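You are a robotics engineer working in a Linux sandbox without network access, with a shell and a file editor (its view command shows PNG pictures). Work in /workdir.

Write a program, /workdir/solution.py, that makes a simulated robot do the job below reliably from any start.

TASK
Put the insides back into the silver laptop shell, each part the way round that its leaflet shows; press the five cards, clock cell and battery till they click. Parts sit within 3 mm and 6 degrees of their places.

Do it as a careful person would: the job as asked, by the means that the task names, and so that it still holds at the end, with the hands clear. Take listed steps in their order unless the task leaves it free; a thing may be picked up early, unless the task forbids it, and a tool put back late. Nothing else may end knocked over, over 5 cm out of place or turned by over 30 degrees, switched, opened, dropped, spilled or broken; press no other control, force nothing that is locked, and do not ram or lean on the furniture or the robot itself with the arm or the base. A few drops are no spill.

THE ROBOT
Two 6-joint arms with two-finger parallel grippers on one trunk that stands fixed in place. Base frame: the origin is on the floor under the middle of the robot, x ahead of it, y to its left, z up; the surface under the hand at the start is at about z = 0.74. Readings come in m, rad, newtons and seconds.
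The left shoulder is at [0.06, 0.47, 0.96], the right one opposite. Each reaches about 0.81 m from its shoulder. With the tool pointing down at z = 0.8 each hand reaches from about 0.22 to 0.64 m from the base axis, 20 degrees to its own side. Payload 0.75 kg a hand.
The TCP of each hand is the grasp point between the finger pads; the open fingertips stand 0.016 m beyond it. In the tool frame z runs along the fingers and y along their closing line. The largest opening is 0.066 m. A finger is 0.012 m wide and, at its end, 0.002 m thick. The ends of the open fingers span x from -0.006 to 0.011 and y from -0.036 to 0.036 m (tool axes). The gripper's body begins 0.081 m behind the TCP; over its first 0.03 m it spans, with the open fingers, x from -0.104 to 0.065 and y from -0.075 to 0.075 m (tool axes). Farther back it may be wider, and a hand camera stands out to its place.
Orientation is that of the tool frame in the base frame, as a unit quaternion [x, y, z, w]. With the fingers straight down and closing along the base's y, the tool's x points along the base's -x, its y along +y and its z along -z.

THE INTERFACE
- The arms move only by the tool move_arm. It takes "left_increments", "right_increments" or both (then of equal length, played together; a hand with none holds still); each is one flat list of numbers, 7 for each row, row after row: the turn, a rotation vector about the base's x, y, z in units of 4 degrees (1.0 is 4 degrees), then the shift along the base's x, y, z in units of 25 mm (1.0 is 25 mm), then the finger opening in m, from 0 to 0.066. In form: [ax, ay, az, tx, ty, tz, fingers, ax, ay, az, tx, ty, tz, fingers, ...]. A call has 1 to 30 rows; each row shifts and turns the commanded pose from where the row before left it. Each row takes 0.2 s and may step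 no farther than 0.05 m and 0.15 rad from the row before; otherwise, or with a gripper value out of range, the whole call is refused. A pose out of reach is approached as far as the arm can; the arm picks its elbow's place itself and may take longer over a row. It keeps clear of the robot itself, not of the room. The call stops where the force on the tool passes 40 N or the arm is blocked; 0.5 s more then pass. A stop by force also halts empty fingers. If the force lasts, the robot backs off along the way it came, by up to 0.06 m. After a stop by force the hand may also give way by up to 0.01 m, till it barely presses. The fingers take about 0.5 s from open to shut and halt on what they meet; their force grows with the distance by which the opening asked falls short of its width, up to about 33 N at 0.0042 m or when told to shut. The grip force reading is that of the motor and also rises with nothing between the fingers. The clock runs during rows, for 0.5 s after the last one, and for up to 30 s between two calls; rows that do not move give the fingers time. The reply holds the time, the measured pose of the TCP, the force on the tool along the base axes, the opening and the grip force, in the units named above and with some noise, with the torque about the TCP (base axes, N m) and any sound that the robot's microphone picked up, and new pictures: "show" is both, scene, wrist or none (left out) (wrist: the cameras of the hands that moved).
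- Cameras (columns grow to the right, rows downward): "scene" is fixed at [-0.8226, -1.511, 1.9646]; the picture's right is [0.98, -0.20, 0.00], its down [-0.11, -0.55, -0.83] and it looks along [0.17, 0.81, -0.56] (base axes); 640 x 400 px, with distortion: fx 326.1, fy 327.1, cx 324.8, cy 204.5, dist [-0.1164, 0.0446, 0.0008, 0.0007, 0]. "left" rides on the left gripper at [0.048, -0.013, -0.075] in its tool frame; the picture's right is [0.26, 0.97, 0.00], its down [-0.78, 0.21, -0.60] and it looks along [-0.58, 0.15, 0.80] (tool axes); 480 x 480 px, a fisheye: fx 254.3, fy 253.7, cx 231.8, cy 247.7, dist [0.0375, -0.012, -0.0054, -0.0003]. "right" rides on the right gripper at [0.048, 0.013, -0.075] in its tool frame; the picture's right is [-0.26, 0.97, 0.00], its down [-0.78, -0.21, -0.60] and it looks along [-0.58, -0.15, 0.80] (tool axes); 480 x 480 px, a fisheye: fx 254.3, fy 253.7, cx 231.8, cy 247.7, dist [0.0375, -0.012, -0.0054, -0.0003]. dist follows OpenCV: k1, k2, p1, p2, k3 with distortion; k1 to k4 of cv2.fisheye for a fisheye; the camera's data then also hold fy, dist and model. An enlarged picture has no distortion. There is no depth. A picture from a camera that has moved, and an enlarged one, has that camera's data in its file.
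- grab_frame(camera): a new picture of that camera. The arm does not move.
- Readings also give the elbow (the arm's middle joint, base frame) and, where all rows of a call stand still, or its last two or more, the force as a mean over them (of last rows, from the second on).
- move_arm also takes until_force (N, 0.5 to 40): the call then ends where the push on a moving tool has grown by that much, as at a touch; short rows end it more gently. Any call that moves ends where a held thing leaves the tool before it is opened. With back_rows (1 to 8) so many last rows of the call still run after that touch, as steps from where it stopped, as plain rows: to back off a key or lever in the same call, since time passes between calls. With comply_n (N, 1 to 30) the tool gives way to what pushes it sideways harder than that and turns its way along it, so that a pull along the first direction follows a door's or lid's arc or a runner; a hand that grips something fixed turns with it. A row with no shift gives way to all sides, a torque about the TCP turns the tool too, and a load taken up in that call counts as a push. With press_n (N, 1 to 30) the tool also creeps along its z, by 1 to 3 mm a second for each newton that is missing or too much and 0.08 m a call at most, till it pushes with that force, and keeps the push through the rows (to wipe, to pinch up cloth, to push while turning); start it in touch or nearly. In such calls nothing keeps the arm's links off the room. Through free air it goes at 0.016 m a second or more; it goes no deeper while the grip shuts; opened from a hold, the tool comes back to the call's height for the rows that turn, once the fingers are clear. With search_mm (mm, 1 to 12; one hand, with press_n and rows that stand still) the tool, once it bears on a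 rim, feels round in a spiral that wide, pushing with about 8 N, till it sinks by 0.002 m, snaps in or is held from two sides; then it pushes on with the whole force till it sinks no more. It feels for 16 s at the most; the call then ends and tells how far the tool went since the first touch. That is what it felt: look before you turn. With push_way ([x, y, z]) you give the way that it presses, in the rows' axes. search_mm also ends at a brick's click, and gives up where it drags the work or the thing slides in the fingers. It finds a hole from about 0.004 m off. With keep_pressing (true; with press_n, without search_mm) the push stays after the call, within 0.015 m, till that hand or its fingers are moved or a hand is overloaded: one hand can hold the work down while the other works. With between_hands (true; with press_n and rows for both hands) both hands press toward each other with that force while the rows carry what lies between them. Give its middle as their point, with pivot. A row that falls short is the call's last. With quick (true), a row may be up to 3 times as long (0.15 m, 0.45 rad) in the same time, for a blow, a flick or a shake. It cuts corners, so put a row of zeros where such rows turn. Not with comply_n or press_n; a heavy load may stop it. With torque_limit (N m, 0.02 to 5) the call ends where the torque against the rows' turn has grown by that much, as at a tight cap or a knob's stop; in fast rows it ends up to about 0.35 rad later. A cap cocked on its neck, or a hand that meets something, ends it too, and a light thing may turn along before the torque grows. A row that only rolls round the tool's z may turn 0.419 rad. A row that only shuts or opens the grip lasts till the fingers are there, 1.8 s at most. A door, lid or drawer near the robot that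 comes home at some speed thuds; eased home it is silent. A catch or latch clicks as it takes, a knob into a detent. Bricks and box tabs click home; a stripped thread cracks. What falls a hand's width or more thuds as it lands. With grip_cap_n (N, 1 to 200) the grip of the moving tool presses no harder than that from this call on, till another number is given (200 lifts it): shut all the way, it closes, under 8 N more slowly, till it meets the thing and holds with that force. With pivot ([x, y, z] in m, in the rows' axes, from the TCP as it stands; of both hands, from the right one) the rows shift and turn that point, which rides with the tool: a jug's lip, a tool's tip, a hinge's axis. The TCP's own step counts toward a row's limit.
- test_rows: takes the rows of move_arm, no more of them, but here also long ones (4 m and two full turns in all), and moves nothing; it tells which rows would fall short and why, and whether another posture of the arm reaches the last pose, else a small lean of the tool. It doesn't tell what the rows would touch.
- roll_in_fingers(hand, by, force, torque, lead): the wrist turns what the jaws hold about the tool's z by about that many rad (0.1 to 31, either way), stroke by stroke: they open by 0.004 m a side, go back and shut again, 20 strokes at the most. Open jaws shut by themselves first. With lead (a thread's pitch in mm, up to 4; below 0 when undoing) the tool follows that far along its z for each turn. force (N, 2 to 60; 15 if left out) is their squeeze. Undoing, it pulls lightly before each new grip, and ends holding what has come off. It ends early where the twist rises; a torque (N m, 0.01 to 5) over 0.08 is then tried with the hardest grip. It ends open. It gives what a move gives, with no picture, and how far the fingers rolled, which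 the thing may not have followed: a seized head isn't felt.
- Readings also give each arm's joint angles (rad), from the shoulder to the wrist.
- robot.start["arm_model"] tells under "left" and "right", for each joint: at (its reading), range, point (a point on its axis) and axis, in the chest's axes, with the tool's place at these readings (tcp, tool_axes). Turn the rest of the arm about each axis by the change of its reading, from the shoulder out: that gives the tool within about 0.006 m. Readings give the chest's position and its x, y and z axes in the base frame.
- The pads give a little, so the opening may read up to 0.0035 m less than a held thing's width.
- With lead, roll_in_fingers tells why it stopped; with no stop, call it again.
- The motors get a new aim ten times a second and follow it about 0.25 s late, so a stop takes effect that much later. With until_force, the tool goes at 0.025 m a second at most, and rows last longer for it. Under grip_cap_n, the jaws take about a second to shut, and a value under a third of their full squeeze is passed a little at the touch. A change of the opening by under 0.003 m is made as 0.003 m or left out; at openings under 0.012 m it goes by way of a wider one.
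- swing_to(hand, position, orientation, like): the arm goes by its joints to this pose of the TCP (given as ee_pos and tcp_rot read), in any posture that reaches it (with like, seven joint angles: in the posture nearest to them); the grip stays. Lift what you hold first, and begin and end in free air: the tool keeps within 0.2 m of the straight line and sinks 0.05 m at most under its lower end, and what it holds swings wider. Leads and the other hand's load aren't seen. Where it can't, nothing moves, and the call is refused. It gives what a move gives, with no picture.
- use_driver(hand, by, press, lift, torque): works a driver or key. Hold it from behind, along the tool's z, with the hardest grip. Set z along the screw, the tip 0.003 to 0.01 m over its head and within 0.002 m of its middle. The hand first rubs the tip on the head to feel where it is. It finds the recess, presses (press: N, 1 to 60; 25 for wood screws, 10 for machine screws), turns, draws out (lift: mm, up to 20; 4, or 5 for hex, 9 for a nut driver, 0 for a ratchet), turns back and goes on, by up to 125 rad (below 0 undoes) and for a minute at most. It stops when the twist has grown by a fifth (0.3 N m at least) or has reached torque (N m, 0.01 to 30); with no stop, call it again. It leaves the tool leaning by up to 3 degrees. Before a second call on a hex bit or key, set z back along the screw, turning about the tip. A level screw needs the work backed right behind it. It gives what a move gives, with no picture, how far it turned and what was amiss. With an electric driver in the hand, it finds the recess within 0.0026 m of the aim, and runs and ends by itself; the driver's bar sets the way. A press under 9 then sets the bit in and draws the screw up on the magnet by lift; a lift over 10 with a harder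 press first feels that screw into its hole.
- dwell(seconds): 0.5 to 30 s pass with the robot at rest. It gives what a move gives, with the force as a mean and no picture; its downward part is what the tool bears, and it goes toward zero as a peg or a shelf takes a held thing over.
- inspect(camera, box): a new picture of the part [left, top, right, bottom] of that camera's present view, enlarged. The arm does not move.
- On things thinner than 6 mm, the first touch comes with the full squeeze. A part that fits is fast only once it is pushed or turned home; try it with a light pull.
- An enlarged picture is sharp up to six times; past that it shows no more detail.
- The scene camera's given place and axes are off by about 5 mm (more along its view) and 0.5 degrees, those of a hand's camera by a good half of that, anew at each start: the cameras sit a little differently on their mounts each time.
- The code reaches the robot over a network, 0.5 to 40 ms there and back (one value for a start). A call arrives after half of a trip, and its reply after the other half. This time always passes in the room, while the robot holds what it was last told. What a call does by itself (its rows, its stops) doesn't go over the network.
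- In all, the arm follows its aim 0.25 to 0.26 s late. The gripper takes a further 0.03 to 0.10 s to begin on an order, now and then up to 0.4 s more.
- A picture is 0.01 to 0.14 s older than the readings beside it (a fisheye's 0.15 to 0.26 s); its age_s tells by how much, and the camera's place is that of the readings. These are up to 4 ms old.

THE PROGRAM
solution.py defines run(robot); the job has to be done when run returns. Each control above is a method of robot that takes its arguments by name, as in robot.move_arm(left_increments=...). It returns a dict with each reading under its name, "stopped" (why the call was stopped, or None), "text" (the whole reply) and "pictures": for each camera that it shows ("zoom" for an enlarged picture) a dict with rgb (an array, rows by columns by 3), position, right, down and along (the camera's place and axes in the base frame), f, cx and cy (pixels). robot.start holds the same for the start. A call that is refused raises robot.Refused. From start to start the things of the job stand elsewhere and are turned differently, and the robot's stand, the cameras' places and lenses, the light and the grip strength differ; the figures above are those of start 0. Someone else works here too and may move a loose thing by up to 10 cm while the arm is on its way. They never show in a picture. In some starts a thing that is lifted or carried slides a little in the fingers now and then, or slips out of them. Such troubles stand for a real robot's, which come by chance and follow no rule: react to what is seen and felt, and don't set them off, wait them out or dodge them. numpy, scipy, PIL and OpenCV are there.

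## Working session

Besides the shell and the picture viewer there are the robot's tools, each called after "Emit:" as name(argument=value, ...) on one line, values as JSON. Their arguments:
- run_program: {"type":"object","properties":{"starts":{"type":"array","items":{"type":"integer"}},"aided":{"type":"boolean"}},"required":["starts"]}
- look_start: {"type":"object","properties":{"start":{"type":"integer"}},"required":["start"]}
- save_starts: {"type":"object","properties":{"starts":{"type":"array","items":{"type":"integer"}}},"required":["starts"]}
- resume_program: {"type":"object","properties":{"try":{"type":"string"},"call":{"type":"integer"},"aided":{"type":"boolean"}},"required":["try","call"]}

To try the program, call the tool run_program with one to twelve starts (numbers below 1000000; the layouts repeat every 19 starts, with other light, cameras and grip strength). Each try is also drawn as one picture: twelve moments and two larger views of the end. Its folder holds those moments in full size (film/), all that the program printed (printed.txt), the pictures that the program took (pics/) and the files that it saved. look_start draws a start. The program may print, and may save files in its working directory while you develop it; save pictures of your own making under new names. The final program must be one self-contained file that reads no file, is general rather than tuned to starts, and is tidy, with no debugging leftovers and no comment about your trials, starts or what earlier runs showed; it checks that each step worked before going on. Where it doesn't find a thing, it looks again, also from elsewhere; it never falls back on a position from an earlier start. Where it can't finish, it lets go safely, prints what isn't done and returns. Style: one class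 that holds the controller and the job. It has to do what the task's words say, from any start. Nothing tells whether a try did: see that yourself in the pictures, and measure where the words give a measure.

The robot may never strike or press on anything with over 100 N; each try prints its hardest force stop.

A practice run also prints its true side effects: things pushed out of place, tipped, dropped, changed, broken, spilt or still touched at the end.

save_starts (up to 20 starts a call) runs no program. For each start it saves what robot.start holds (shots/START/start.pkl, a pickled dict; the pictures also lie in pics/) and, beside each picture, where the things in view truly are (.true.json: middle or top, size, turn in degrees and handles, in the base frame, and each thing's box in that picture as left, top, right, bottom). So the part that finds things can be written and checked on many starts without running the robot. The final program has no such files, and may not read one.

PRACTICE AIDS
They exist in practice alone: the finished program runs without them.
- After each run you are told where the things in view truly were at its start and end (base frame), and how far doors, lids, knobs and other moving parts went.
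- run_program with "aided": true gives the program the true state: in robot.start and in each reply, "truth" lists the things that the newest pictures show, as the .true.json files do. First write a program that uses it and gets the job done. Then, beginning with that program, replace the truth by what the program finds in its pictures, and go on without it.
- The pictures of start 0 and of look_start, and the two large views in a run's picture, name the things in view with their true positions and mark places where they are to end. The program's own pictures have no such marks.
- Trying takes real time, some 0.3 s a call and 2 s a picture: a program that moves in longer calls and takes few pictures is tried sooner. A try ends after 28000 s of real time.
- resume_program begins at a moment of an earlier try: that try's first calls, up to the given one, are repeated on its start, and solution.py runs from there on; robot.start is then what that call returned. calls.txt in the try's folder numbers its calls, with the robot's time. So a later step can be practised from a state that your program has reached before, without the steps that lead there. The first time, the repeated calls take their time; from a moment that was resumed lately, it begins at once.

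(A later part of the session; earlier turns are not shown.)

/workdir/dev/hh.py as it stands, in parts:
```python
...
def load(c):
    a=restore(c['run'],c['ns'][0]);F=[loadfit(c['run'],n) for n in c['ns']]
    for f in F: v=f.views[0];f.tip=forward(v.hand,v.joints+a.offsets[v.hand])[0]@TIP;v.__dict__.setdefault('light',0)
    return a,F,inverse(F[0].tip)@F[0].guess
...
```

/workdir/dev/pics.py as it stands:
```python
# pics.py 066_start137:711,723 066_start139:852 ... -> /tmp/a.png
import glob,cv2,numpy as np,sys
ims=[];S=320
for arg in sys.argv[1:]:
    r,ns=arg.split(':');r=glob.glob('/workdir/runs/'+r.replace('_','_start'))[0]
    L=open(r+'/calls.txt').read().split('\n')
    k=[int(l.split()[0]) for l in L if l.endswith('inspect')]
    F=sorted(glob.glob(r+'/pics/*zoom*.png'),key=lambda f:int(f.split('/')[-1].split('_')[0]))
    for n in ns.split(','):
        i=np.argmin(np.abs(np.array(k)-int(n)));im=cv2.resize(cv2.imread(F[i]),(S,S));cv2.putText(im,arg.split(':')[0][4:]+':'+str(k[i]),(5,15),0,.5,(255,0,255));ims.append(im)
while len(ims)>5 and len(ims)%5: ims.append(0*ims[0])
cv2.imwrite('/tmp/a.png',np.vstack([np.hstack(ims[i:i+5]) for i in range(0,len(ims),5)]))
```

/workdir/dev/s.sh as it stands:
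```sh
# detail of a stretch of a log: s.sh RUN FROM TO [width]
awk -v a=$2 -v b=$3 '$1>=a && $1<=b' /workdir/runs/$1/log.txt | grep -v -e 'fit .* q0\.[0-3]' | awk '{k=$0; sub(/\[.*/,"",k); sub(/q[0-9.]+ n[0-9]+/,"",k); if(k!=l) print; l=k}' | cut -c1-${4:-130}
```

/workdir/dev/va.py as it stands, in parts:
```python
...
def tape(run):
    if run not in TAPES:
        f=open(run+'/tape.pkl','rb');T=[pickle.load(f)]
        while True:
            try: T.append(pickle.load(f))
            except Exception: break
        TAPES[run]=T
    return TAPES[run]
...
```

View /workdir/runs/068_start207/film.png

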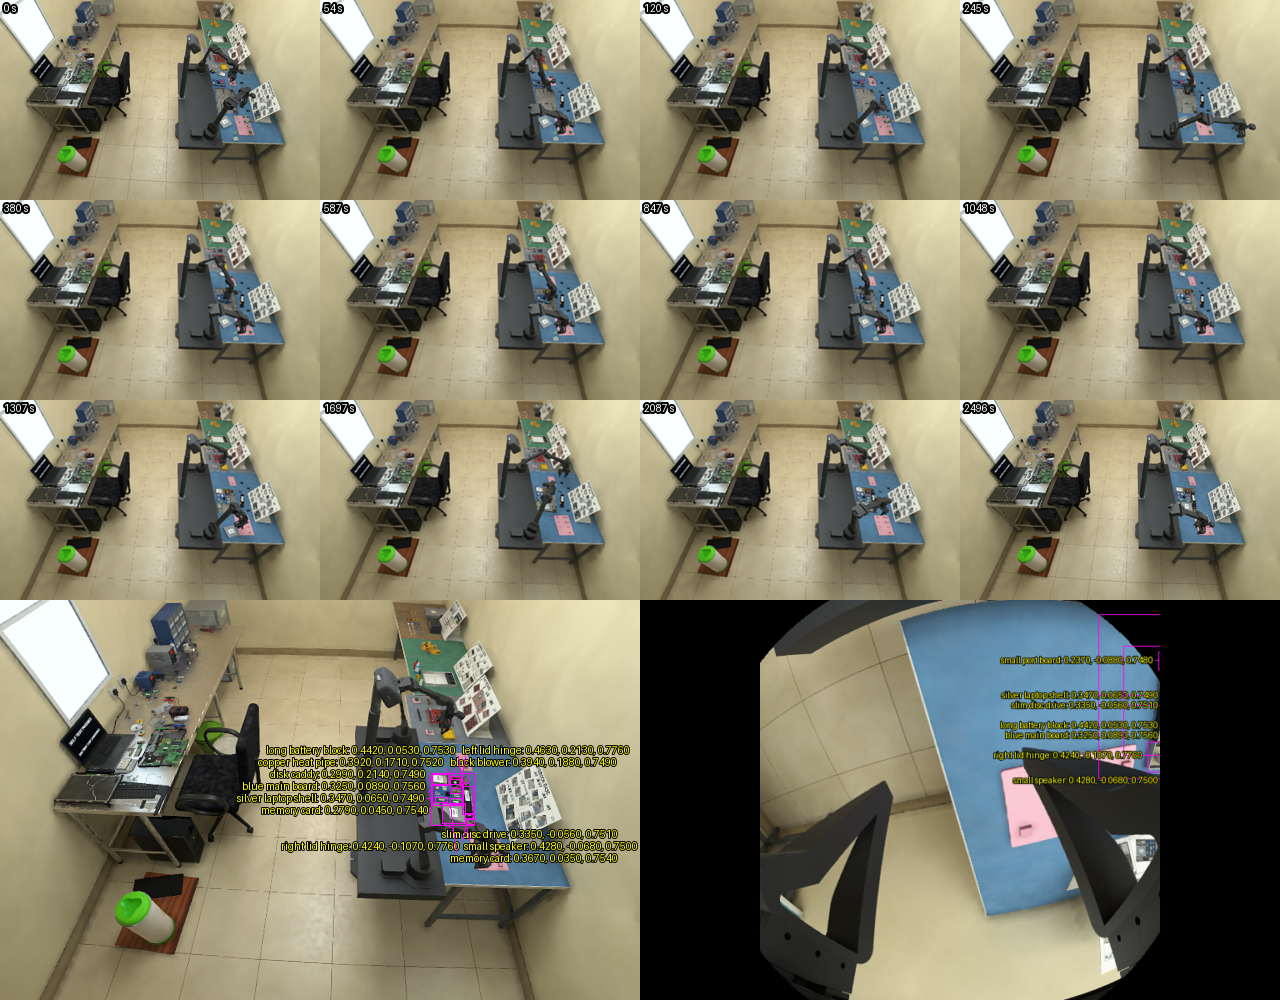

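```bash
cd /workdir && bash dev/s.sh 068_start207 700 800 220; cat src/r_plates.py
```

```text
700    lower h -0.3 miss [0.9 1.6 0.3 3.7] bear 3.0/5.6
702    shove right 74.8 to [316.9 -380.5 -1.2 | -0.1 0.1 18.1]
702 STATE drive t=1292 cpu=80
704   at [321.7 -379.2 -1.2 | 0.2 0.2 17.9]
708    lower h 0.2 miss [ 2.   1.  -0.2  8.3] bear 3.0/5.4
710    shove right 5.0 to [316.9 -380.5 -1.2 | 0.2 0.2 18.1]
710 STATE drive t=1312 cpu=82
712   at [320.8 -379.3 -1.3 | 0.1 0.2 17.8]
715    lower h 0.4 miss [ 0.9 -0.3 -0.4 -2.9] bear 3.0/5.6
717    shove right 4.1 to [316.9 -380.5 -1.3 | 0.1 0.2 18.1]
717 STATE drive t=1324 cpu=85
719   at [319.3 -379.8 -1.3 | 0.1 0.0 17.9]
723    lower h -0.4 miss [ 2.  -0.4  0.4 -5.8] bear 3.2/5.7
725    shove right 94.1 to [277.9 -311.9 -1.3 | 0.1 0.1 52.7]
725 STATE drive t=1349 cpu=86
727   at [275.4 -313.0 -1.0 | 0.0 0.2 52.8]
730    lower h 0.4 miss [ 0.1  0.4 -0.4 11.5] bear 3.4/6.1
731    STOPPED stopped in row 5 (right hand): the force on the tool passed its limit at 51 N (the readings are from after the stop); the commanded pose is now the measured one
732    shove right 128.2 to [275.4 -313.0 -1.0 | 0.0 0.2 52.8]
732 STATE drive t=1362 cpu=88
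734   at [276.2 -311.9 -1.0 | 0.0 0.1 52.9]
738    lower h -0.7 miss [-1.  -0.1  0.7  1.6] bear 3.0/5.6
739    STOPPED stopped in row 5 (right hand): the force on the tool passed its limit at 48 N (the readings are from after the stop); the commanded pose is now the measured one
740    shove right 126.8 to [276.2 -311.9 -1.0 | 0.0 0.1 52.9]
740 STATE drive t=1376 cpu=89
742   at [276.8 -311.3 -1.1 | -0.0 0.0 53.1]
745    lower h 0.3 miss [ 0.1 -0.7 -0.3  3.4] bear 3.3/5.7
746    STOPPED stopped in row 6 (right hand): the force on the tool passed its limit at 47 N (the readings are from after the stop); the commanded pose is now the measured one
747    shove right 126.0 to [276.8 -311.3 -1.1 | -0.0 0.0 53.1]
747 STATE drive t=1389 cpu=90
749   at [279.5 -306.8 -1.1 | -0.0 0.1 54.7]
752    lower h 0.1 miss [ 0.6  0.7 -0.1  0.3] bear 3.4/5.5
753    STOPPED stopped in row 6 (right hand): the force on the tool passed its limit at 45 N (the readings are from after the stop); the commanded pose is now the measured one
754    shove right 120.1 to [279.5 -306.8 -1.1 | -0.0 0.1 54.7]
754 STATE drive t=1401 cpu=91
756   at [280.1 -306.1 -1.0 | 0.0 0.0 55.1]
759    lower h -0.0 miss [0.1 0.2 0.  1.2] bear 3.3/5.8
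760    STOPPED stopped in row 8 (right hand): the force on the tool passed its limit at 44 N (the readings are from after the stop); the commanded pose is now the measured one
761    shove right 119.1 to [280.1 -306.1 -1.0 | 0.0 0.0 55.1]
761 STATE drive t=1414 cpu=93
763   at [282.4 -302.4 -1.0 | -0.0 0.1 56.5]
766    lower h -0.4 miss [-0.3  0.9  0.4  8.2] bear 3.5/5.9
768    shove right 114.3 to [318.3 -206.8 -1.0 | -0.0 0.1 86.5]
768 STATE drive t=1430 cpu=94
770   at [316.9 -209.8 -0.8 | 0.3 -0.2 86.0]
770  > stand_up drive
773    lower h -0.7 miss [ 1.   0.4  0.7 -3.8] bear 2.8/6.0
778  > follow_shell
780      fit ? q0.88 n941 [-2.1 -0.6 -0.4 | -0.1 -0.0 -0.4] z-0.0
780 STATE upright drive t=1461 cpu=95
782      fit drive q1.00 n319 [-15.3 5.6 -0.9 | -0.1 0.1 -3.5] z-0.5
782   at [310.4 -224.7 -0.5 | -0.1 0.0 83.1]
786    lower h -0.9 miss [0.4 0.8 0.9 1.5] bear 3.1/5.8
788    shove right 21.1 to [315.7 -207.6 0.2 | -0.0 0.0 85.7]
788 STATE drive t=1477 cpu=96
790   at [313.7 -208.2 -0.9 | 0.2 -0.2 85.8]
790  > stand_up drive
793    lower h 0.1 miss [ 0.7 -0.2 -0.1  5.5] bear 3.7/5.5
798  > follow_shell
800      fit ? q0.88 n935 [-4.6 -1.3 -0.5 | -0.1 0.0 -0.5] z-0.2
800 STATE upright drive t=1508 cpu=97

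    # The caddy and the drive.

    def easiest(self, part, paths, costs, gap, margin):
        """Out of some paths for the fingertips, the easiest that an arm can follow without touching other things."""
        totals = []
        for hand in HANDS:
            smooth = np.abs(np.diff(self.solve(hand, paths), axis=1)).max((1, 2)) < 1.2
            totals.append(np.where(smooth, self.strain(hand, paths).mean(1) + costs, np.inf))
        for index in np.argsort(totals, axis=None)[:np.isfinite(totals).sum()]:
            hand, choice = divmod(index, len(paths))
            if clearance(apply(paths[choice], gripper(gap)), self.things(part), margin).min() >= margin:
                return SimpleNamespace(hand=HANDS[hand], choice=choice, path=paths[choice], gap=gap,
                                       cost=totals[hand][choice])
        return None

    def berths(self, part):
        """Poses along the shell's rim where a plate can be tipped up, each with the easiest way to do that."""
        paths, costs = levers(part.kind, 15)
        paths = np.concatenate([flat(-.006, 0, 0) @ paths[:, :1], paths], 1)
        tried = [place for kind, place in self.tried_berths if kind == part.kind]
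        others, found = self.things(part, *self.assembly(self.shell)), []
        for side in range(4):
            out, along = np.roll(SHELL_HALVES, side)
            frame, back = self.shell.pose @ quarter(side), -out - PLATES[part.kind][0] / 2
            for across in np.arange(.004 - along, along - .004, .012):
                place = frame @ flat(back, across, 0)
                grip = frame @ flat(back, np.clip(across, .028 - along, along - .028), 0)
                worn = sum(norm((place - before)[:3, 3]) < .04 for before in tried) > 2
                if worn or clearance(apply(place, footprint(part.solids)), others) <= .004:
                    continue
                berth = self.easiest(part, grip @ paths, costs, WIDEST, 1.5 * MM)
                if berth:
                    berth.place, berth.grip = place, grip
                    berth.cost += 4 * max(0, abs(across) + .06 - along) / .06
                    found.append(berth)
        return found

    def pushing(self, part, side, places, heights=None):
        """The easiest way, if any, to push a plate toward a side, through poses that are turned to that side.
        Fingers that start near the table's edge keep higher, so that they cannot catch on it."""
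        length, _, gap = halves(part.kind, side)
        rears = np.array([places[0] @ flat(-.005, 0, 0), *places]) @ flat(-length, 0, 0)
        heights = heights or ((4.5, 7) if cv2.pointPolygonTest(self.mat, rears[0, :2, 3], True) > .035 else (7,))
        for shut in (False, True) if norm(rears[-1, :3, 3] - rears[0, :3, 3]) < .09 else (False,):
            tips, costs = pushers(part.kind, heights, shut)
            push = self.easiest(part, rears @ tips[:, None], costs, 0 if shut else gap, .6 * MM)
            if push:
                push.places = places
                return push
        return None

    def floor_plan(self, part):
        """Functions that tell how far points x + i y lie from other things, and how far inside the mat's edge."""
        step, (taken, mat) = .002, np.zeros((2, 900, 900), np.uint8)
        for thing in self.things(part):
            for solid in thing.solids:
                outline = apply(thing.pose, level(solid, 0))[:, :2]
                cv2.fillConvexPoly(taken, np.int32(np.rint((outline + (0, .9)) / step)), 1)
        cv2.fillConvexPoly(mat, np.int32((self.mat + (0, .9)) / step), 1)

        def gauge(mask):
            distances = cv2.distanceTransform(mask, cv2.DIST_L2, 5) * step
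            return lambda points: distances[tuple(
                np.clip(np.rint(np.array([points.imag + .9, points.real]) / step), 0, 899).astype(int))]

        return gauge(1 - taken), gauge(mat)

    def push_graph(self, part, berths):
        """Spots (x + i y, yaw) for a plate: its own, the berths', and free ones scattered over the mat between them.
        With them goes a function that tells which steady motions from a spot keep clear and on the mat."""
        room, inland = self.floor_plan(part)
        edge = .3 * PLATES[part.kind][0]
        tips = np.array([(1, 1), (-1, 1), (-1, -1), (1, -1), (1, 1)]) * PLATES[part.kind][:2] / 2 @ (1, 1j)
        outline = np.concatenate([np.linspace(start, end, 8, endpoint=False) for start, end in pairwise(tips)])
        places = part.pose, *(berth.place for berth in berths)
        known = np.array([(complex(*place[:2, 3]), yaw_of(place)) for place in places])
        random = np.random.default_rng(0).random((3, 90000))
        spots = np.c_[.15 + .55 * random[0] + 1.4j * (random[1] - .5), 2 * np.pi * random[2]]
        spots = spots[inland(spots[:, 0]) > edge]
        for point in outline:
            spots = spots[room(spots[:, 0] + np.exp(1j * spots[:, 1]) * point) > .007]
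        detour = np.abs(spots[:, 0] - known[0, 0]) + np.abs(spots[:, :1] - known[1:, 0]).min(1)

        def passable(start, way, angle):
            positions, headings = glide(start, way, angle, np.linspace(0, 1, 11))
            rooms = room(positions[..., None] + headings[..., None] * outline).min(2)
            needed = np.minimum(np.linspace(rooms[:, 0], rooms[:, -1], 11).T - .002, .005)
            on_mat = inland(positions) >= np.minimum(inland(positions[:, :1]), .9 * edge)
            return (rooms >= needed).all(1) & (rooms[:, 1:-2] > 0).all(1) & on_mat.all(1)

        return np.vstack([known, spots[np.argsort(detour * random[0, :len(spots)] ** .3)[:2000]]]), passable

    def push_reach(self, part, spots):
        """By side and spot: which of the ways to push a plate are within an arm's reach."""
        tips = np.concatenate([pushers(part.kind, (4.5,), shut)[0] for shut in (False, True)])
        places = level_poses(spots[:, 0], np.exp(1j * spots[:, 1]), self.table)[:, None]
        rears = (places @ quarter(side) @ flat(-halves(part.kind, side)[0], 0, 0) for side in range(4))
        return np.array([np.hstack([self.allowed(hand, rear @ tips) for hand in HANDS]) for rear in rears])

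    def push_between(self, part, start, end):
        """The easiest way, if any, to push a plate steadily from one spot to another."""
        way, angle = twist(start, end)
        side, across, _ = thrust(part.kind, way, angle)
        positions, headings = glide(start, way, angle, np.linspace(0, 1, int(abs(way) / .012) + 2))
        return self.pushing(part, side, level_poses(positions, headings * 1j ** side, self.table) @ flat(0, across, 0))

    def next_push(self, part, berths):
        """The first of the fewest steady pushes that take a plate to a berth, if there are any, by an A* search."""
        spots, passable = self.push_graph(part, berths)
        able, count = self.push_reach(part, spots), len(berths)
        ends = np.array([berth.cost / 3 for berth in berths])
        remaining = np.r_[0, ends, 1 + (3 * np.abs(spots[count + 1:, :1] - spots[1:count + 1, 0]) + ends).min(1)]
        brink = 100 * np.maximum(0, STAND + .03 + .5 * PLATES[part.kind][0] - spots[:, 0].real)
        queue, firsts, waiting = [(0, 0, 0, 0)], {}, np.ones(len(spots), bool)
        while queue:
            _, cost, here, before = heappop(queue)
            if not waiting[here]:
                continue
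            if here:
                push = self.push_between(part, spots[before], spots[here])
                if not push:
                    continue
                firsts[here] = firsts.get(before, push)
                if here <= count:
                    return firsts[here]
            waiting[here] = False
            way, angle = twist(spots[here], spots)
            side, _, slip = thrust(part.kind, way, angle)
            totals = cost + 1 + 3 * np.abs(way) + .5 * slip ** 2 + brink
            near = np.flatnonzero((slip < 1) & (np.abs(way) < .2) & waiting)
            near = near[(able[side[near], here] & able[side[near], near]).any(1)]
            for index in near[passable(spots[here], way[near], angle[near])]:
                heappush(queue, (totals[index] + remaining[index], totals[index], index, here))
        return None

    def shove(self, part, push):
        hand, first, places = push.hand, push.path[0], push.places
        self.travel(hand, shifted(first, UP * .025), opening=push.gap, grip_cap_n=200)
        touch = self.hover(hand, shifted(first, UP * .012))
        if self.lower(hand, first, 0, -1, touch) > 3 * MM:
            self.withdraw(hand)
            raise RuntimeError('the fingers met something beside it')
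        self.move(hand, *push.path[1:], pace=.007, push=.7 * places[len(places) // 2, :3, 0], free=False)
        reached = places[norm(push.path[1:, :3, 3] - self.tip(hand)[:3, 3]).argmin()]
        self.withdraw(hand, -.004 * reached[:3, 0])
        self.update(part, reached @ inverse(places[0]) @ part.pose)

    def lever(self, part, berth, offset, vigour):
        """Presses a plate, which lies at an offset from its berth, against the shell with one finger's pad and tips
        it up on to its foot. The foot wedges the shell aside by about half the plate's thickness."""
        hand, ahead, (length, _, thickness) = berth.hand, berth.place[:3, 0], PLATES[part.kind]
        path = flat(*(offset - ahead * (offset @ ahead))) @ (berth.grip @ levers(part.kind, 2)[0][berth.choice])
        first = shifted(path[0], ahead * (offset @ ahead - .006))
        self.travel(hand, shifted(first, UP * .025), opening=WIDEST, grip_cap_n=200)
        touch = self.hover(hand, shifted(first, UP * .012))
        self.lower(hand, first, 0, -1, touch)
        self.move(hand, path[0], pace=.003, push=2 * ahead, free=False, wait=2)
        miss = (self.tip(hand) - path[0])[:3, 3]
        if abs(miss @ ahead) > .007:
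            self.withdraw(hand, -.004 * ahead)
            raise RuntimeError('it does not lie against the shell')

        angles = np.radians(np.arange(2, 91, 2))[:, None]
        along, onward = ahead * np.cos(angles) - UP * np.sin(angles), ahead * np.sin(angles) + UP * np.cos(angles)
        push = along * np.interp(angles, np.radians([0, 60, 80, 90]), [3.5, 6, 5, 2]) + onward * np.cos(angles)
        rim = self.surface(apply(berth.place, (length / 2 + MM, 0, 0)), part) - self.table
        overhang = np.maximum(0, thickness * np.sin(angles) - rim * np.abs(np.tan(angles)))
        yielding = vigour * thickness * np.interp(angles, np.radians([50, 90]), [0, .55])
        shifts = miss * (1, 1, 0) + ahead * (overhang + yielding)
        joints = [self.solve(hand, shifted(tip, shift)) for tip, shift in zip(path[1:], shifts)]
        self.play(hand, joints, push=vigour * push, free=False, wait=2)
        self.move(hand, shifted(self.tip(hand), UP * .012), pace=.002)
        self.withdraw(hand)

    def stand_up(self, part, berth):
        """Sets a plate on edge, more vigorously with each try, and takes it to be an upright part from then on."""
        kind, ahead, offset = part.kind, berth.place[:3, 0], (part.pose - berth.place)[:3, 3] * (1, 1, 0)
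        tries = sum(other == kind for other, _ in self.tried_berths)
        self.tried_berths.append((kind, berth.place))
        self.lever(part, berth, offset, min(1.4, 1 + .2 * tries))
        part.lying = SimpleNamespace(kind=kind, solids=part.solids, home=part.home, pose=flat(*offset) @ berth.place)
        self.reshape(part, 'upright ' + kind)
        part.home = part.home @ flat(-SHORT[kind], 0, 0) @ tipped(kind, SLANT) @ upright(kind)
        backed = shifted(part.lying.pose, -ahead * (offset @ ahead + PLATES[kind][2]))
        part.pose = backed @ tipped(kind, np.pi / 2) @ upright(kind)
        before = self.shell.pose
        self.follow_shell(part.pose[:3, 3] + .1 * ahead)
        part.pose = self.shell.pose @ inverse(before) @ part.pose

    def flatten(self, part, place):
        """Takes an upright plate to be a lying one again."""
        self.reshape(part, part.lying.kind)
        part.home, part.pose, part.lying, part.misses = part.lying.home, place, None, 0

    def lay_down(self, hand):
        """Lets a plate that stands on its foot at a slant down into the shell, as gently as there is room for."""
        hold, tip = self.held[hand], self.tip(hand)
        kind = hold.part.lying.kind
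        place = tip @ hold.place @ inverse(upright(kind)) @ inverse(tipped(kind, SLANT))
        place = flat(*place[:2, 3], self.table + .004, yaw_of(place)) @ flat(min(SHORT[kind], .006), 0, 0)
        paths, drops = lowerings(kind)
        paths, costs = place @ paths, np.full(len(paths), np.inf)
        for index in np.flatnonzero(np.isfinite(self.strain(hand, paths).sum(1))):
            swing = norm(turn_vector(paths[index, 0, :3, :3] @ tip[:3, :3].T))
            room = clearance(apply(paths[index], gripper(UNDER_PLATE)), self.things(), .0015).min()
            costs[index] = drops[index] / 3 + 4 * swing + 5e3 * (.0015 - room)
        self.held[hand] = None
        self.flatten(hold.part, place)
        self.play(hand, [], opening=UNDER_PLATE, wait=3, grip_cap_n=200)
        self.move(hand, *paths[costs.argmin()], pace=.004)
        self.withdraw(hand)

    def nudge(self, part):
        """Pushes a plate that lies on or near its place toward it, from the side where it stands out most.
        While it does not budge, the other sides are tried in turn. Over a pad the fingers catch just its top edge."""
        home, choices = part.base.pose @ part.home, []
        if abs(yaw_of(inverse(home) @ part.pose)) > 30 * DEG:
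            raise RuntimeError('it lies across the shell')
        for side in range(4):
            frame, (length, width, _) = home @ quarter(side), halves(part.kind, side)
            rear = apply(inverse(frame) @ part.pose @ quarter(side), [(-length, -width, 0), (-length, width, 0)])
            out, across, height = -length - rear[:, 0].min(), rear[:, 1].mean(), max(0, rear[:, 2].mean())
            places = frame @ [flat(x, across, height) for x in np.linspace(-out, .002, 5)]
            choices.append((min(out, .003) + height / 2, side, places))
        _, side, places = sorted(choices, reverse=True)[part.misses % 4]
        part.misses += 1
        edge = PLATES[part.kind][2] / MM - 2.5
        push = self.pushing(part, side, places, (3, 4, 5, 6, 7, 8)) or self.pushing(part, side, places, (edge,))
        if not push:
            raise RuntimeError('the fingers have no room to push it home')
        self.shove(part, push)

    def coax(self, part):
        """One step for a plate that lies flat: a nudge if it is in the shell, else a push or tipping it up."""
        if np.all(np.abs((inverse(self.shell.pose) @ part.pose)[:2, 3]) < SHELL_HALVES):
            self.nudge(part)
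            self.inspect(part)
            before, part.rest = part.rest, (inverse(self.shell.pose) @ part.pose)[:3, 3]
            if norm(part.rest - before) > MM:
                part.misses = 0
            elif part.misses % 4 == 0:
                raise RuntimeError('it is stuck short of its place')
            return
        berths, push = self.berths(part), None
        for berth in berths:
            miss = inverse(berth.place) @ part.pose
            short, aside, askew = -miss[0, 3], abs(miss[1, 3]), abs(yaw_of(miss))
            if short < .015 and aside < .007 and askew < 6 * DEG:
                self.stand_up(part, berth)
                return
            if short < .035 and aside < .007 and askew < 20 * DEG:
                push = self.pushing(part, 0, np.array([part.pose, *self.tow_path(part, berth.place)]))
        if berths and not push:
            push = self.next_push(part, berths)
        if push:
            self.shove(part, push)
        else:
            self.make_room(part)
```

```bash
cd /workdir && python3 dev/pics.py 068_207:727,734,749,763,770 && python3 - <<'E'
import pickle,numpy as np
np.set_printoptions(precision=3,suppress=True,linewidth=200)
f=open('runs/068_start207/tape.pkl','rb');s=pickle.load(f);n=0
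from scipy.spatial.transform import Rotation as R
while True:
    try:k,kw,o=pickle.load(f)
    except EOFError:break
    n+=1
    if 728<=n<=768 and k=='move_arm':
        r=R.from_quat(o['right_tcp_rot']).as_matrix()
        print(n,len(kw.get('right_increments',[]))//7,np.array(o['right_ee_pos']),'z',r[:,2],'x',r[:,0],'F',o['right_ft_force'],'T',o['right_wrist_torque'],'el',o['right_elbow'],np.array(o['right_joint angles']),bool(o['stopped']))
E
```

```text
728 17 [ 0.25  -0.386  0.79 ] z [-0.001  0.011 -1.   ] x [-0.589 -0.808 -0.008] F [0.8, 1.1, 4.0] T [-0.01, 0.08, 0.02] el [0.1259, -0.4408, 1.2569] [ 0.407  0.042  0.     2.632  0.024  0.464 -0.555] False
729 6 [ 0.25  -0.386  0.774] z [-0.001  0.011 -1.   ] x [-0.591 -0.806 -0.008] F [0.9, -0.4, 3.3] T [-0.06, 0.09, 0.13] el [0.1449, -0.4331, 1.251] [ 0.407  0.112  0.     2.637  0.026  0.391 -0.555] False
730 3 [ 0.249 -0.387  0.762] z [-0.003  0.001 -1.   ] x [-0.607 -0.795  0.001] F [2.7, -0.6, 3.9] T [-0.01, 0.12, 0.05] el [0.161, -0.426, 1.2449] [ 0.412  0.171  0.     2.639  0.007  0.335 -0.513] False
731 21 [ 0.254 -0.382  0.762] z [-0.034 -0.009 -0.999] x [-0.576 -0.817  0.027] F [1.0, 1.2, 2.8] T [-0.21, -0.1, 0.05] el [0.1659, -0.422, 1.243] [ 0.422  0.194  0.     2.595  0.01   0.389 -0.545] True
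732 6 [ 0.254 -0.384  0.793] z [-0.026 -0.007 -1.   ] x [-0.578 -0.816  0.02 ] F [-1.6, 1.4, -6.8] T [0.01, -0.12, -0.04] el [0.1279, -0.4401, 1.257] [ 0.414  0.051  0.     2.595  0.009  0.522 -0.548] False
733 11 [ 0.302 -0.281  0.864] z [-0.046 -0.107 -0.993] x [-0.313 -0.943  0.116] F [-4.7, -3.4, 1.2] T [0.12, -0.1, -0.13] el [0.1328, -0.4091, 1.2509] [ 0.696  0.119  0.     2.131 -0.063  0.997 -0.517] False
735 9 [ 0.25  -0.385  0.788] z [ 0.005  0.012 -1.   ] x [-0.591 -0.806 -0.013] F [1.1, 1.1, 3.3] T [-0.06, 0.07, 0.05] el [0.127, -0.4411, 1.257] [ 0.41   0.045  0.     2.637  0.019  0.45  -0.545] False
736 6 [ 0.251 -0.385  0.774] z [-0.005  0.006 -1.   ] x [-0.599 -0.801 -0.002] F [-3.5, -1.2, 3.2] T [-0.09, 0.04, 0.08] el [0.147, -0.4322, 1.2512] [ 0.412  0.117  0.     2.632  0.021  0.394 -0.539] False
737 3 [ 0.252 -0.385  0.762] z [-0.002  0.008 -1.   ] x [-0.599 -0.801 -0.005] F [-0.5, -2.0, 3.8] T [0.02, 0.08, 0.04] el [0.161, -0.426, 1.2451] [ 0.412  0.173  0.     2.632  0.017  0.337 -0.534] False
738 3 [ 0.252 -0.385  0.761] z [-0.003  0.005 -1.   ] x [-0.599 -0.801 -0.003] F [-1.1, -2.0, 2.6] T [0.02, 0.06, 0.06] el [0.162, -0.4248, 1.245] [ 0.412  0.178  0.     2.63   0.017  0.333 -0.532] False
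739 21 [ 0.254 -0.381  0.762] z [-0.03  -0.007 -1.   ] x [-0.574 -0.818  0.023] F [1.0, 0.5, 2.9] T [-0.2, -0.08, -0.01] el [0.1658, -0.4218, 1.2431] [ 0.422  0.194  0.     2.597  0.016  0.382 -0.552] True
740 6 [ 0.254 -0.383  0.793] z [-0.023 -0.003 -1.   ] x [-0.574 -0.818  0.016] F [-1.7, 0.5, -6.1] T [0.04, -0.08, -0.01] el [0.1279, -0.4401, 1.2569] [ 0.417  0.049  0.     2.595  0.014  0.522 -0.553] False
741 11 [ 0.301 -0.28   0.862] z [-0.048 -0.108 -0.993] x [-0.312 -0.943  0.118] F [-4.3, -4.9, -0.6] T [0.1, -0.05, -0.05] el [0.133, -0.408, 1.2501] [ 0.702  0.122  0.     2.135 -0.065  0.991 -0.511] False
743 9 [ 0.252 -0.385  0.789] z [ 0.006  0.014 -1.   ] x [-0.593 -0.805 -0.015] F [1.2, -1.0, 3.3] T [-0.06, 0.08, 0.13] el [0.1281, -0.441, 1.2569] [ 0.407  0.047  0.     2.628  0.023  0.459 -0.55 ] False
744 6 [ 0.251 -0.384  0.774] z [-0.001  0.002 -1.   ] x [-0.599 -0.801 -0.001] F [1.5, -0.8, 3.9] T [-0.01, 0.14, 0.03] el [0.1461, -0.4311, 1.2509] [ 0.421  0.119  0.     2.628  0.005  0.394 -0.515] False
745 3 [ 0.251 -0.384  0.762] z [-0.004  0.003 -1.   ] x [-0.597 -0.802 -0.   ] F [1.6, 0.0, 3.5] T [-0.06, 0.08, -0.1] el [0.1608, -0.425, 1.2448] [ 0.421  0.175  0.     2.63   0.007  0.34  -0.515] False
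746 21 [ 0.26  -0.377  0.762] z [-0.039 -0.007 -0.999] x [-0.552 -0.833  0.028] F [1.7, 1.7, 4.7] T [-0.2, -0.07, -0.16] el [0.1689, -0.4211, 1.2419] [ 0.426  0.204  0.     2.566  0.023  0.41  -0.581] True
747 6 [ 0.259 -0.381  0.794] z [-0.025 -0.004 -1.   ] x [-0.552 -0.833  0.017] F [-0.1, -1.2, -6.5] T [0.07, -0.09, 0.04] el [0.13, -0.4389, 1.256] [ 0.417  0.059  0.     2.573  0.012  0.534 -0.581] False
748 11 [ 0.3   -0.28   0.863] z [-0.05  -0.115 -0.992] x [-0.308 -0.943  0.125] F [-3.5, -3.9, 0.0] T [0.04, 0.04, -0.05] el [0.134, -0.407, 1.25] [ 0.705  0.126  0.     2.129 -0.065  1.004 -0.513] False
750 9 [ 0.256 -0.381  0.789] z [ 0.002  0.017 -1.   ] x [-0.57  -0.822 -0.015] F [0.9, 2.8, 3.2] T [-0.03, 0.02, -0.05] el [0.1321, -0.4381, 1.2562] [ 0.415  0.063  0.     2.609  0.03   0.463 -0.578] False
751 6 [ 0.256 -0.38   0.773] z [-0.001  0.006 -1.   ] x [-0.571 -0.821 -0.005] F [1.2, -1.2, 4.3] T [-0.01, 0.1, -0.03] el [0.15, -0.4298, 1.249] [ 0.422  0.133  0.     2.609  0.014  0.398 -0.555] False
752 3 [ 0.256 -0.381  0.762] z [-0.005 -0.003 -1.   ] x [-0.572 -0.82   0.005] F [2.0, -1.5, 3.3] T [-0.01, 0.09, 0.02] el [0.1632, -0.423, 1.244] [ 0.428  0.183  0.     2.609 -0.005  0.354 -0.531] False
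753 21 [ 0.26  -0.377  0.762] z [-0.041 -0.008 -0.999] x [-0.546 -0.837  0.029] F [0.1, 1.8, 4.6] T [-0.19, -0.11, -0.14] el [0.1691, -0.4197, 1.2409] [ 0.431  0.208  0.     2.562  0.019  0.414 -0.581] True
754 6 [ 0.26  -0.379  0.794] z [-0.031 -0.006 -0.999] x [-0.539 -0.842  0.022] F [-0.7, -0.7, -6.0] T [0.06, -0.11, 0.03] el [0.1332, -0.437, 1.2549] [ 0.421  0.066  0.     2.564  0.01   0.543 -0.592] False
755 11 [ 0.304 -0.274  0.864] z [-0.045 -0.115 -0.992] x [-0.294 -0.948  0.123] F [-4.4, -4.5, 0.6] T [0.02, 0.06, 0.02] el [0.136, -0.4052, 1.2489] [ 0.714  0.136  0.     2.108 -0.066  1.007 -0.518] False
757 9 [ 0.258 -0.38   0.788] z [ 0.002  0.013 -1.   ] x [-0.562 -0.827 -0.012] F [-0.6, 0.7, 4.0] T [0.0, 0.03, 0.04] el [0.1329, -0.438, 1.2549] [ 0.417  0.068  0.     2.602  0.023  0.466 -0.578] False
758 6 [ 0.257 -0.38   0.774] z [ 0.002  0.01  -1.   ] x [-0.567 -0.823 -0.009] F [1.8, -0.3, 2.9] T [-0.04, 0.08, 0.09] el [0.1491, -0.4301, 1.25] [ 0.419  0.129  0.     2.608  0.019  0.4   -0.565] False
759 3 [ 0.257 -0.381  0.762] z [-0.002  0.008 -1.   ] x [-0.567 -0.823 -0.005] F [1.8, 1.0, 3.9] T [-0.06, 0.06, 0.06] el [0.1641, -0.4239, 1.2439] [ 0.419  0.185  0.     2.608  0.019  0.347 -0.567] False
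760 28 [ 0.265 -0.374  0.763] z [-0.042 -0.014 -0.999] x [-0.527 -0.849  0.035] F [1.0, -0.8, 3.7] T [-0.1, 0.09, -0.07] el [0.1711, -0.4189, 1.24] [ 0.435  0.215  0.     2.539  0.012  0.433 -0.593] True
761 6 [ 0.265 -0.376  0.795] z [-0.034 -0.012 -0.999] x [-0.52  -0.854  0.028] F [-1.3, -0.2, -5.9] T [0.02, -0.11, 0.03] el [0.135, -0.436, 1.2541] [ 0.428  0.077  0.     2.541  0.007  0.56  -0.604] False
762 11 [ 0.305 -0.275  0.864] z [-0.042 -0.111 -0.993] x [-0.294 -0.948  0.118] F [-3.6, -5.2, 0.2] T [0.09, -0.03, 0.05] el [0.1349, -0.405, 1.2489] [ 0.71   0.134  0.     2.11  -0.068  1.004 -0.52 ] False
764 9 [ 0.262 -0.375  0.789] z [ 0.002  0.013 -1.   ] x [-0.543 -0.84  -0.012] F [1.1, 2.1, 2.5] T [-0.02, 0.08, -0.05] el [0.134, -0.436, 1.2552] [ 0.429  0.075  0.     2.583  0.024  0.478 -0.59 ] False
765 6 [ 0.261 -0.378  0.773] z [-0.005  0.009 -1.   ] x [-0.55  -0.835 -0.005] F [-0.7, 1.6, 3.6] T [0.02, 0.01, -0.03] el [0.153, -0.429, 1.2478] [ 0.419  0.145  0.     2.588  0.026  0.41  -0.593] False
766 3 [ 0.262 -0.378  0.762] z [-0.005  0.009 -1.   ] x [-0.553 -0.833 -0.005] F [1.1, 1.8, 3.5] T [-0.07, 0.1, 0.05] el [0.1669, -0.422, 1.243] [ 0.419  0.197  0.     2.588  0.028  0.356 -0.595] False
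767 19 [ 0.339 -0.28   0.763] z [ 0.002  0.007 -1.   ] x [-0.059 -0.998 -0.007] F [-6.0, -8.1, 6.8] T [0.03, -0.18, -0.15] el [0.202, -0.3741, 1.213] [ 0.595  0.401  0.     2.157  0.009  0.581 -0.925] False
768 6 [ 0.339 -0.285  0.791] z [-0.001  0.001 -1.   ] x [-0.057 -0.998 -0.001] F [-1.2, -0.1, -5.2] T [0.06, -0.07, 0.0] el [0.1851, -0.388, 1.227] [ 0.585  0.314  0.     2.161  0.003  0.668 -0.934] False
```

View /tmp/a.png

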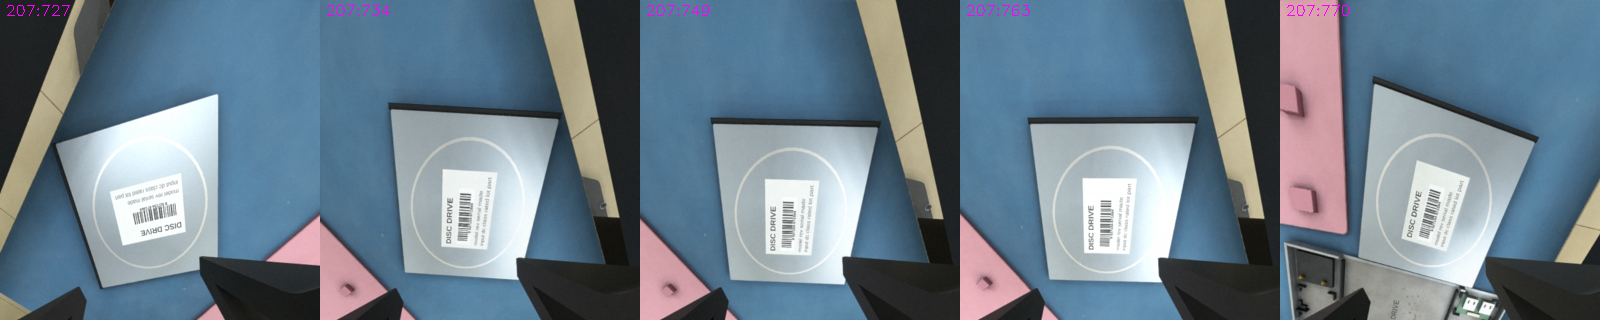

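```bash
cd /workdir && grep -c "force on the tool passed" runs/0[56]*/log.txt | grep -v ":0"; bash dev/s.sh 068_start193 300 400 200;  bash dev/s.sh 068_start193 480 520 200
```

```text
runs/055_start2/log.txt:3
runs/056_start6/log.txt:1
runs/056_start9/log.txt:1
runs/057_start16/log.txt:1
runs/058_start23/log.txt:1
runs/059_start38/log.txt:1
runs/062_start50/log.txt:4
runs/062_start57/log.txt:1
runs/063_start81/log.txt:3
runs/064_start90/log.txt:1
runs/064_start95/log.txt:1
runs/065_start104/log.txt:1
runs/065_start128/log.txt:2
runs/066_start135/log.txt:1
runs/067_start133/log.txt:2
runs/068_start207/log.txt:5
310    lower h 0.6 miss [-0.8 -0.6 -0.6 -3.9] bear 5.4/4.7
315      fit ? q0.90 n380 [-0.2 -0.2 -0.6 | -0.0 0.0 -0.1] z7.7
315      fit chip q0.73 n207 [-0.0 0.2 0.2 | 0.1 -0.1 0.0] z-739.8
318      fit ? q0.88 n342 [-0.2 -0.1 -0.2 | -0.0 -0.0 0.1] z8.1
318      fit chip q0.84 n634 [0.0 0.2 -0.5 | 0.3 -0.7 -0.1] z-740.5
318    inspect chip True [0.0 0.2 -0.5 | 0.3 -0.8 -0.1][0.0 0.2 0.0 | 0.0 -0.0 -0.1]
318 STATE pipe t=551 cpu=47
320   at [483.1 284.2 -2.0 | 4.8 4.7 -96.4]
320    route pipe c1.0 left w8 tip[-9.9 28.  10. ] lean6 
320  > pick pipe
322      fit pipe q0.83 n451 [-0.4 -0.6 1.1 | 0.5 0.8 0.4] z-0.8
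324    lower h 5.3 miss [ 0.7  0.  -5.3  1.9] bear 8.2/5.3
325    hop miss [ 0.5  0.1 -5.4 -0.9]
325    lower h 5.4 miss [ 0.5  0.1 -5.4 -0.9] bear 6.5/5.3
326    pinch gap 6.9 F 24.4
327    STOPPED stopped in row 4 (left hand): the held thing left the tool; the commanded pose is now the measured one
327 LETGO RuntimeError: it slipped out of the fingers
328  > follow_shell
330      fit ? q0.92 n836 [-0.6 -0.4 -0.4 | -0.0 0.1 0.0] z0.1
330 STATE pipe t=571 cpu=47
332    examine pipe True q0.64 [482.4 282.0 4.4 | 8.2 5.3 -95.5] []
332   at [482.4 282.0 4.4 | 8.2 5.3 -95.5]
332    route pipe c0.9 left w8 tip[-9.9 28.  10. ] lean-6 
332  > pick pipe
335      fit pipe q0.68 n237 [2.0 0.4 -2.9 | -0.5 0.5 -0.4] z1.2
338    lower h 3.6 miss [-0.8 -0.1 -3.6  3.4] bear 6.8/4.9
339    hop miss [-0.6  2.4 -3.6  2.2]
341    lower h 3.2 miss [-1.2  1.7 -3.2  3.5] bear 6.5/4.9
342    pinch gap 0.0 F 14.1
345   SETBACK in pick the fingers missed it
345 LETGO RuntimeError: the fingers missed it
345  > follow_shell
347      fit ? q0.91 n807 [-0.3 0.5 -0.2 | -0.0 0.1 0.0] z0.3
347 STATE pipe t=599 cpu=48
349    examine pipe True q0.83 [478.1 279.6 -2.0 | 4.9 4.8 -91.9] []
349   at [478.1 279.6 -2.0 | 4.9 4.8 -91.9]
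349    route pipe c1.7 left w8 tip[-7.8 28.  12.4] lean36 
349  > pick pipe
352      fit pipe q0.77 n396 [0.1 -0.5 0.5 | 0.3 -0.1 0.6] z-1.6
354    lower h 6.5 miss [-1.   1.7 -6.5  1.3] bear 9.6/6.5
355    hop miss [ 0.1 -0.3 -6.9 -7.8]
356    lower h 6.6 miss [-0.2 -0.2 -6.6 -3.1] bear 11.6/6.5
357    pinch gap 6.9 F 19.0
358    STOPPED stopped in row 5 (left hand): the held thing left the tool; the commanded pose is now the measured one
358 LETGO RuntimeError: it slipped out of the fingers
359  > follow_shell
361      fit ? q0.90 n814 [0.6 -0.1 -0.6 | -0.0 0.1 -0.0] z-0.1
361 STATE pipe t=629 cpu=49
363    examine pipe True q0.81 [478.4 278.0 -2.0 | 4.6 4.4 -89.8] []
363   at [478.4 278.0 -2.0 | 4.6 4.4 -89.8]
363    route pipe c1.8 left w8 tip[-11.1  28.   11.5] lean24 
363  > pick pipe
366      fit pipe q0.77 n273 [-0.2 -0.1 0.9 | -0.2 0.0 0.2] z-1.1
368    lower h 7.1 miss [  0.5   0.7  -7.1 -10.9] bear 10.8/6.5
369    hop miss [-0.1  0.6 -7.5 -1. ]
370    lower h 7.2 miss [-0.6  0.6 -7.2  2. ] bear 11.2/6.5
371    pinch gap 0.0 F 6.1
374   SETBACK in pick the fingers missed it
374 LETGO RuntimeError: the fingers missed it
374  > follow_shell
376      fit ? q0.88 n753 [-0.6 -0.2 -0.3 | -0.0 0.1 -0.0] z0.2
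376 STATE pipe t=656 cpu=49
378    examine pipe True q0.82 [483.0 277.7 -2.3 | 4.0 4.7 -89.2] []
378   at [483.0 277.7 -2.3 | 4.0 4.7 -89.2]
378    route pipe c2.3 left w8 tip[16.2 12.5 10.5] lean-12 
378  > pick pipe
380      fit pipe q0.73 n349 [-0.0 0.1 0.8 | 0.2 0.6 -0.2] z-1.5
393    lower h -2.1 miss [ 0.1  0.4  2.1 -2. ] bear 5.3/5.1
394    pinch gap 7.1 F 24.3
396      fit pipe q0.66 n295 [0.7 -1.3 1.7 | 0.1 2.4 -0.3] z15.6
396    route pipe c4.0 left w8 tip[16.  12.6  9.2] lean-13 RELAY [371.6 271.6 0.5 | -0.0 -0.0 117.3] 
396  > put_down left
399      fit pipe q0.64 n284 [1.4 -0.2 -1.3 | -2.0 -3.1 -0.1] z25.3
481    TEXT heard: snap
482    press memory True
482 STATE memory t=824 cpu=54
484   at [533.6 -331.0 13.5 | -0.2 -0.2 88.4]
484    route memory c1.1 right w30 tip[ 0.  -0.9  0.7] lean-12 
484  > pick memory
487      fit memory q0.98 n707 [0.2 -0.1 0.4 | 0.5 0.1 -0.0] z13.9
489    lower h 0.4 miss [-0.1  0.4 -0.4  2.6] bear 3.0/5.0
490    pinch gap 29.2 F 11.0
492      fit memory q0.96 n687 [-0.1 -1.1 0.6 | -0.5 -2.0 -0.2] z31.6
492    route memory c0.5 right w30 tip[ 0.2 -0.3  1.8] lean-12 
492  > insert right
493    STOPPED stopped in row 12 (right hand): the held thing left the tool; the commanded pose is now the measured one
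493   SETBACK in insert it slipped out of the fingers
493 LETGO RuntimeError: it slipped out of the fingers
493  > follow_shell
495      fit ? q0.88 n922 [-0.1 0.2 -0.6 | 0.0 -0.1 -0.2] z-0.1
495 STATE memory t=850 cpu=55
497    examine memory False q0.05 [439.8 -206.5 0.7 | 0.1 0.3 161.6] []
499    examine fallen memory False q0.07 [444.2 -191.8 1.0 | 0.7 0.2 -26.6] []
501  > spots memory
503    marking 0.48 green
503    examine memory True q0.81 [458.0 -233.1 9.8 | -4.6 19.6 146.4] []
503   at [458.0 -233.1 9.8 | -4.6 19.6 146.4]
503    route memory c1.3 right w30 tip[-0.  -0.4  0.2] lean6 
503  > pick memory
506      fit memory q0.88 n462 [-0.2 0.3 0.9 | -0.1 -0.1 -0.0] z10.8
515    lower h -2.9 miss [-0.1  0.3  2.9 -2.7] bear 2.5/5.1
516    pinch gap 29.4 F 12.0
518      fit memory q0.87 n586 [0.1 -0.3 -0.1 | 0.0 -0.3 0.1] z28.3
518    route memory c7.4 right w30 tip[-0.1 -0.7 -2.8] lean6 RELAY [380.4 -208.9 0.5 | 0.0 -0.0 -92.4] 
518  > put_down right
520      fit memory q0.99 n686 [-0.2 -0.2 -0.1 | -0.1 0.0 0.0] z28.2
```

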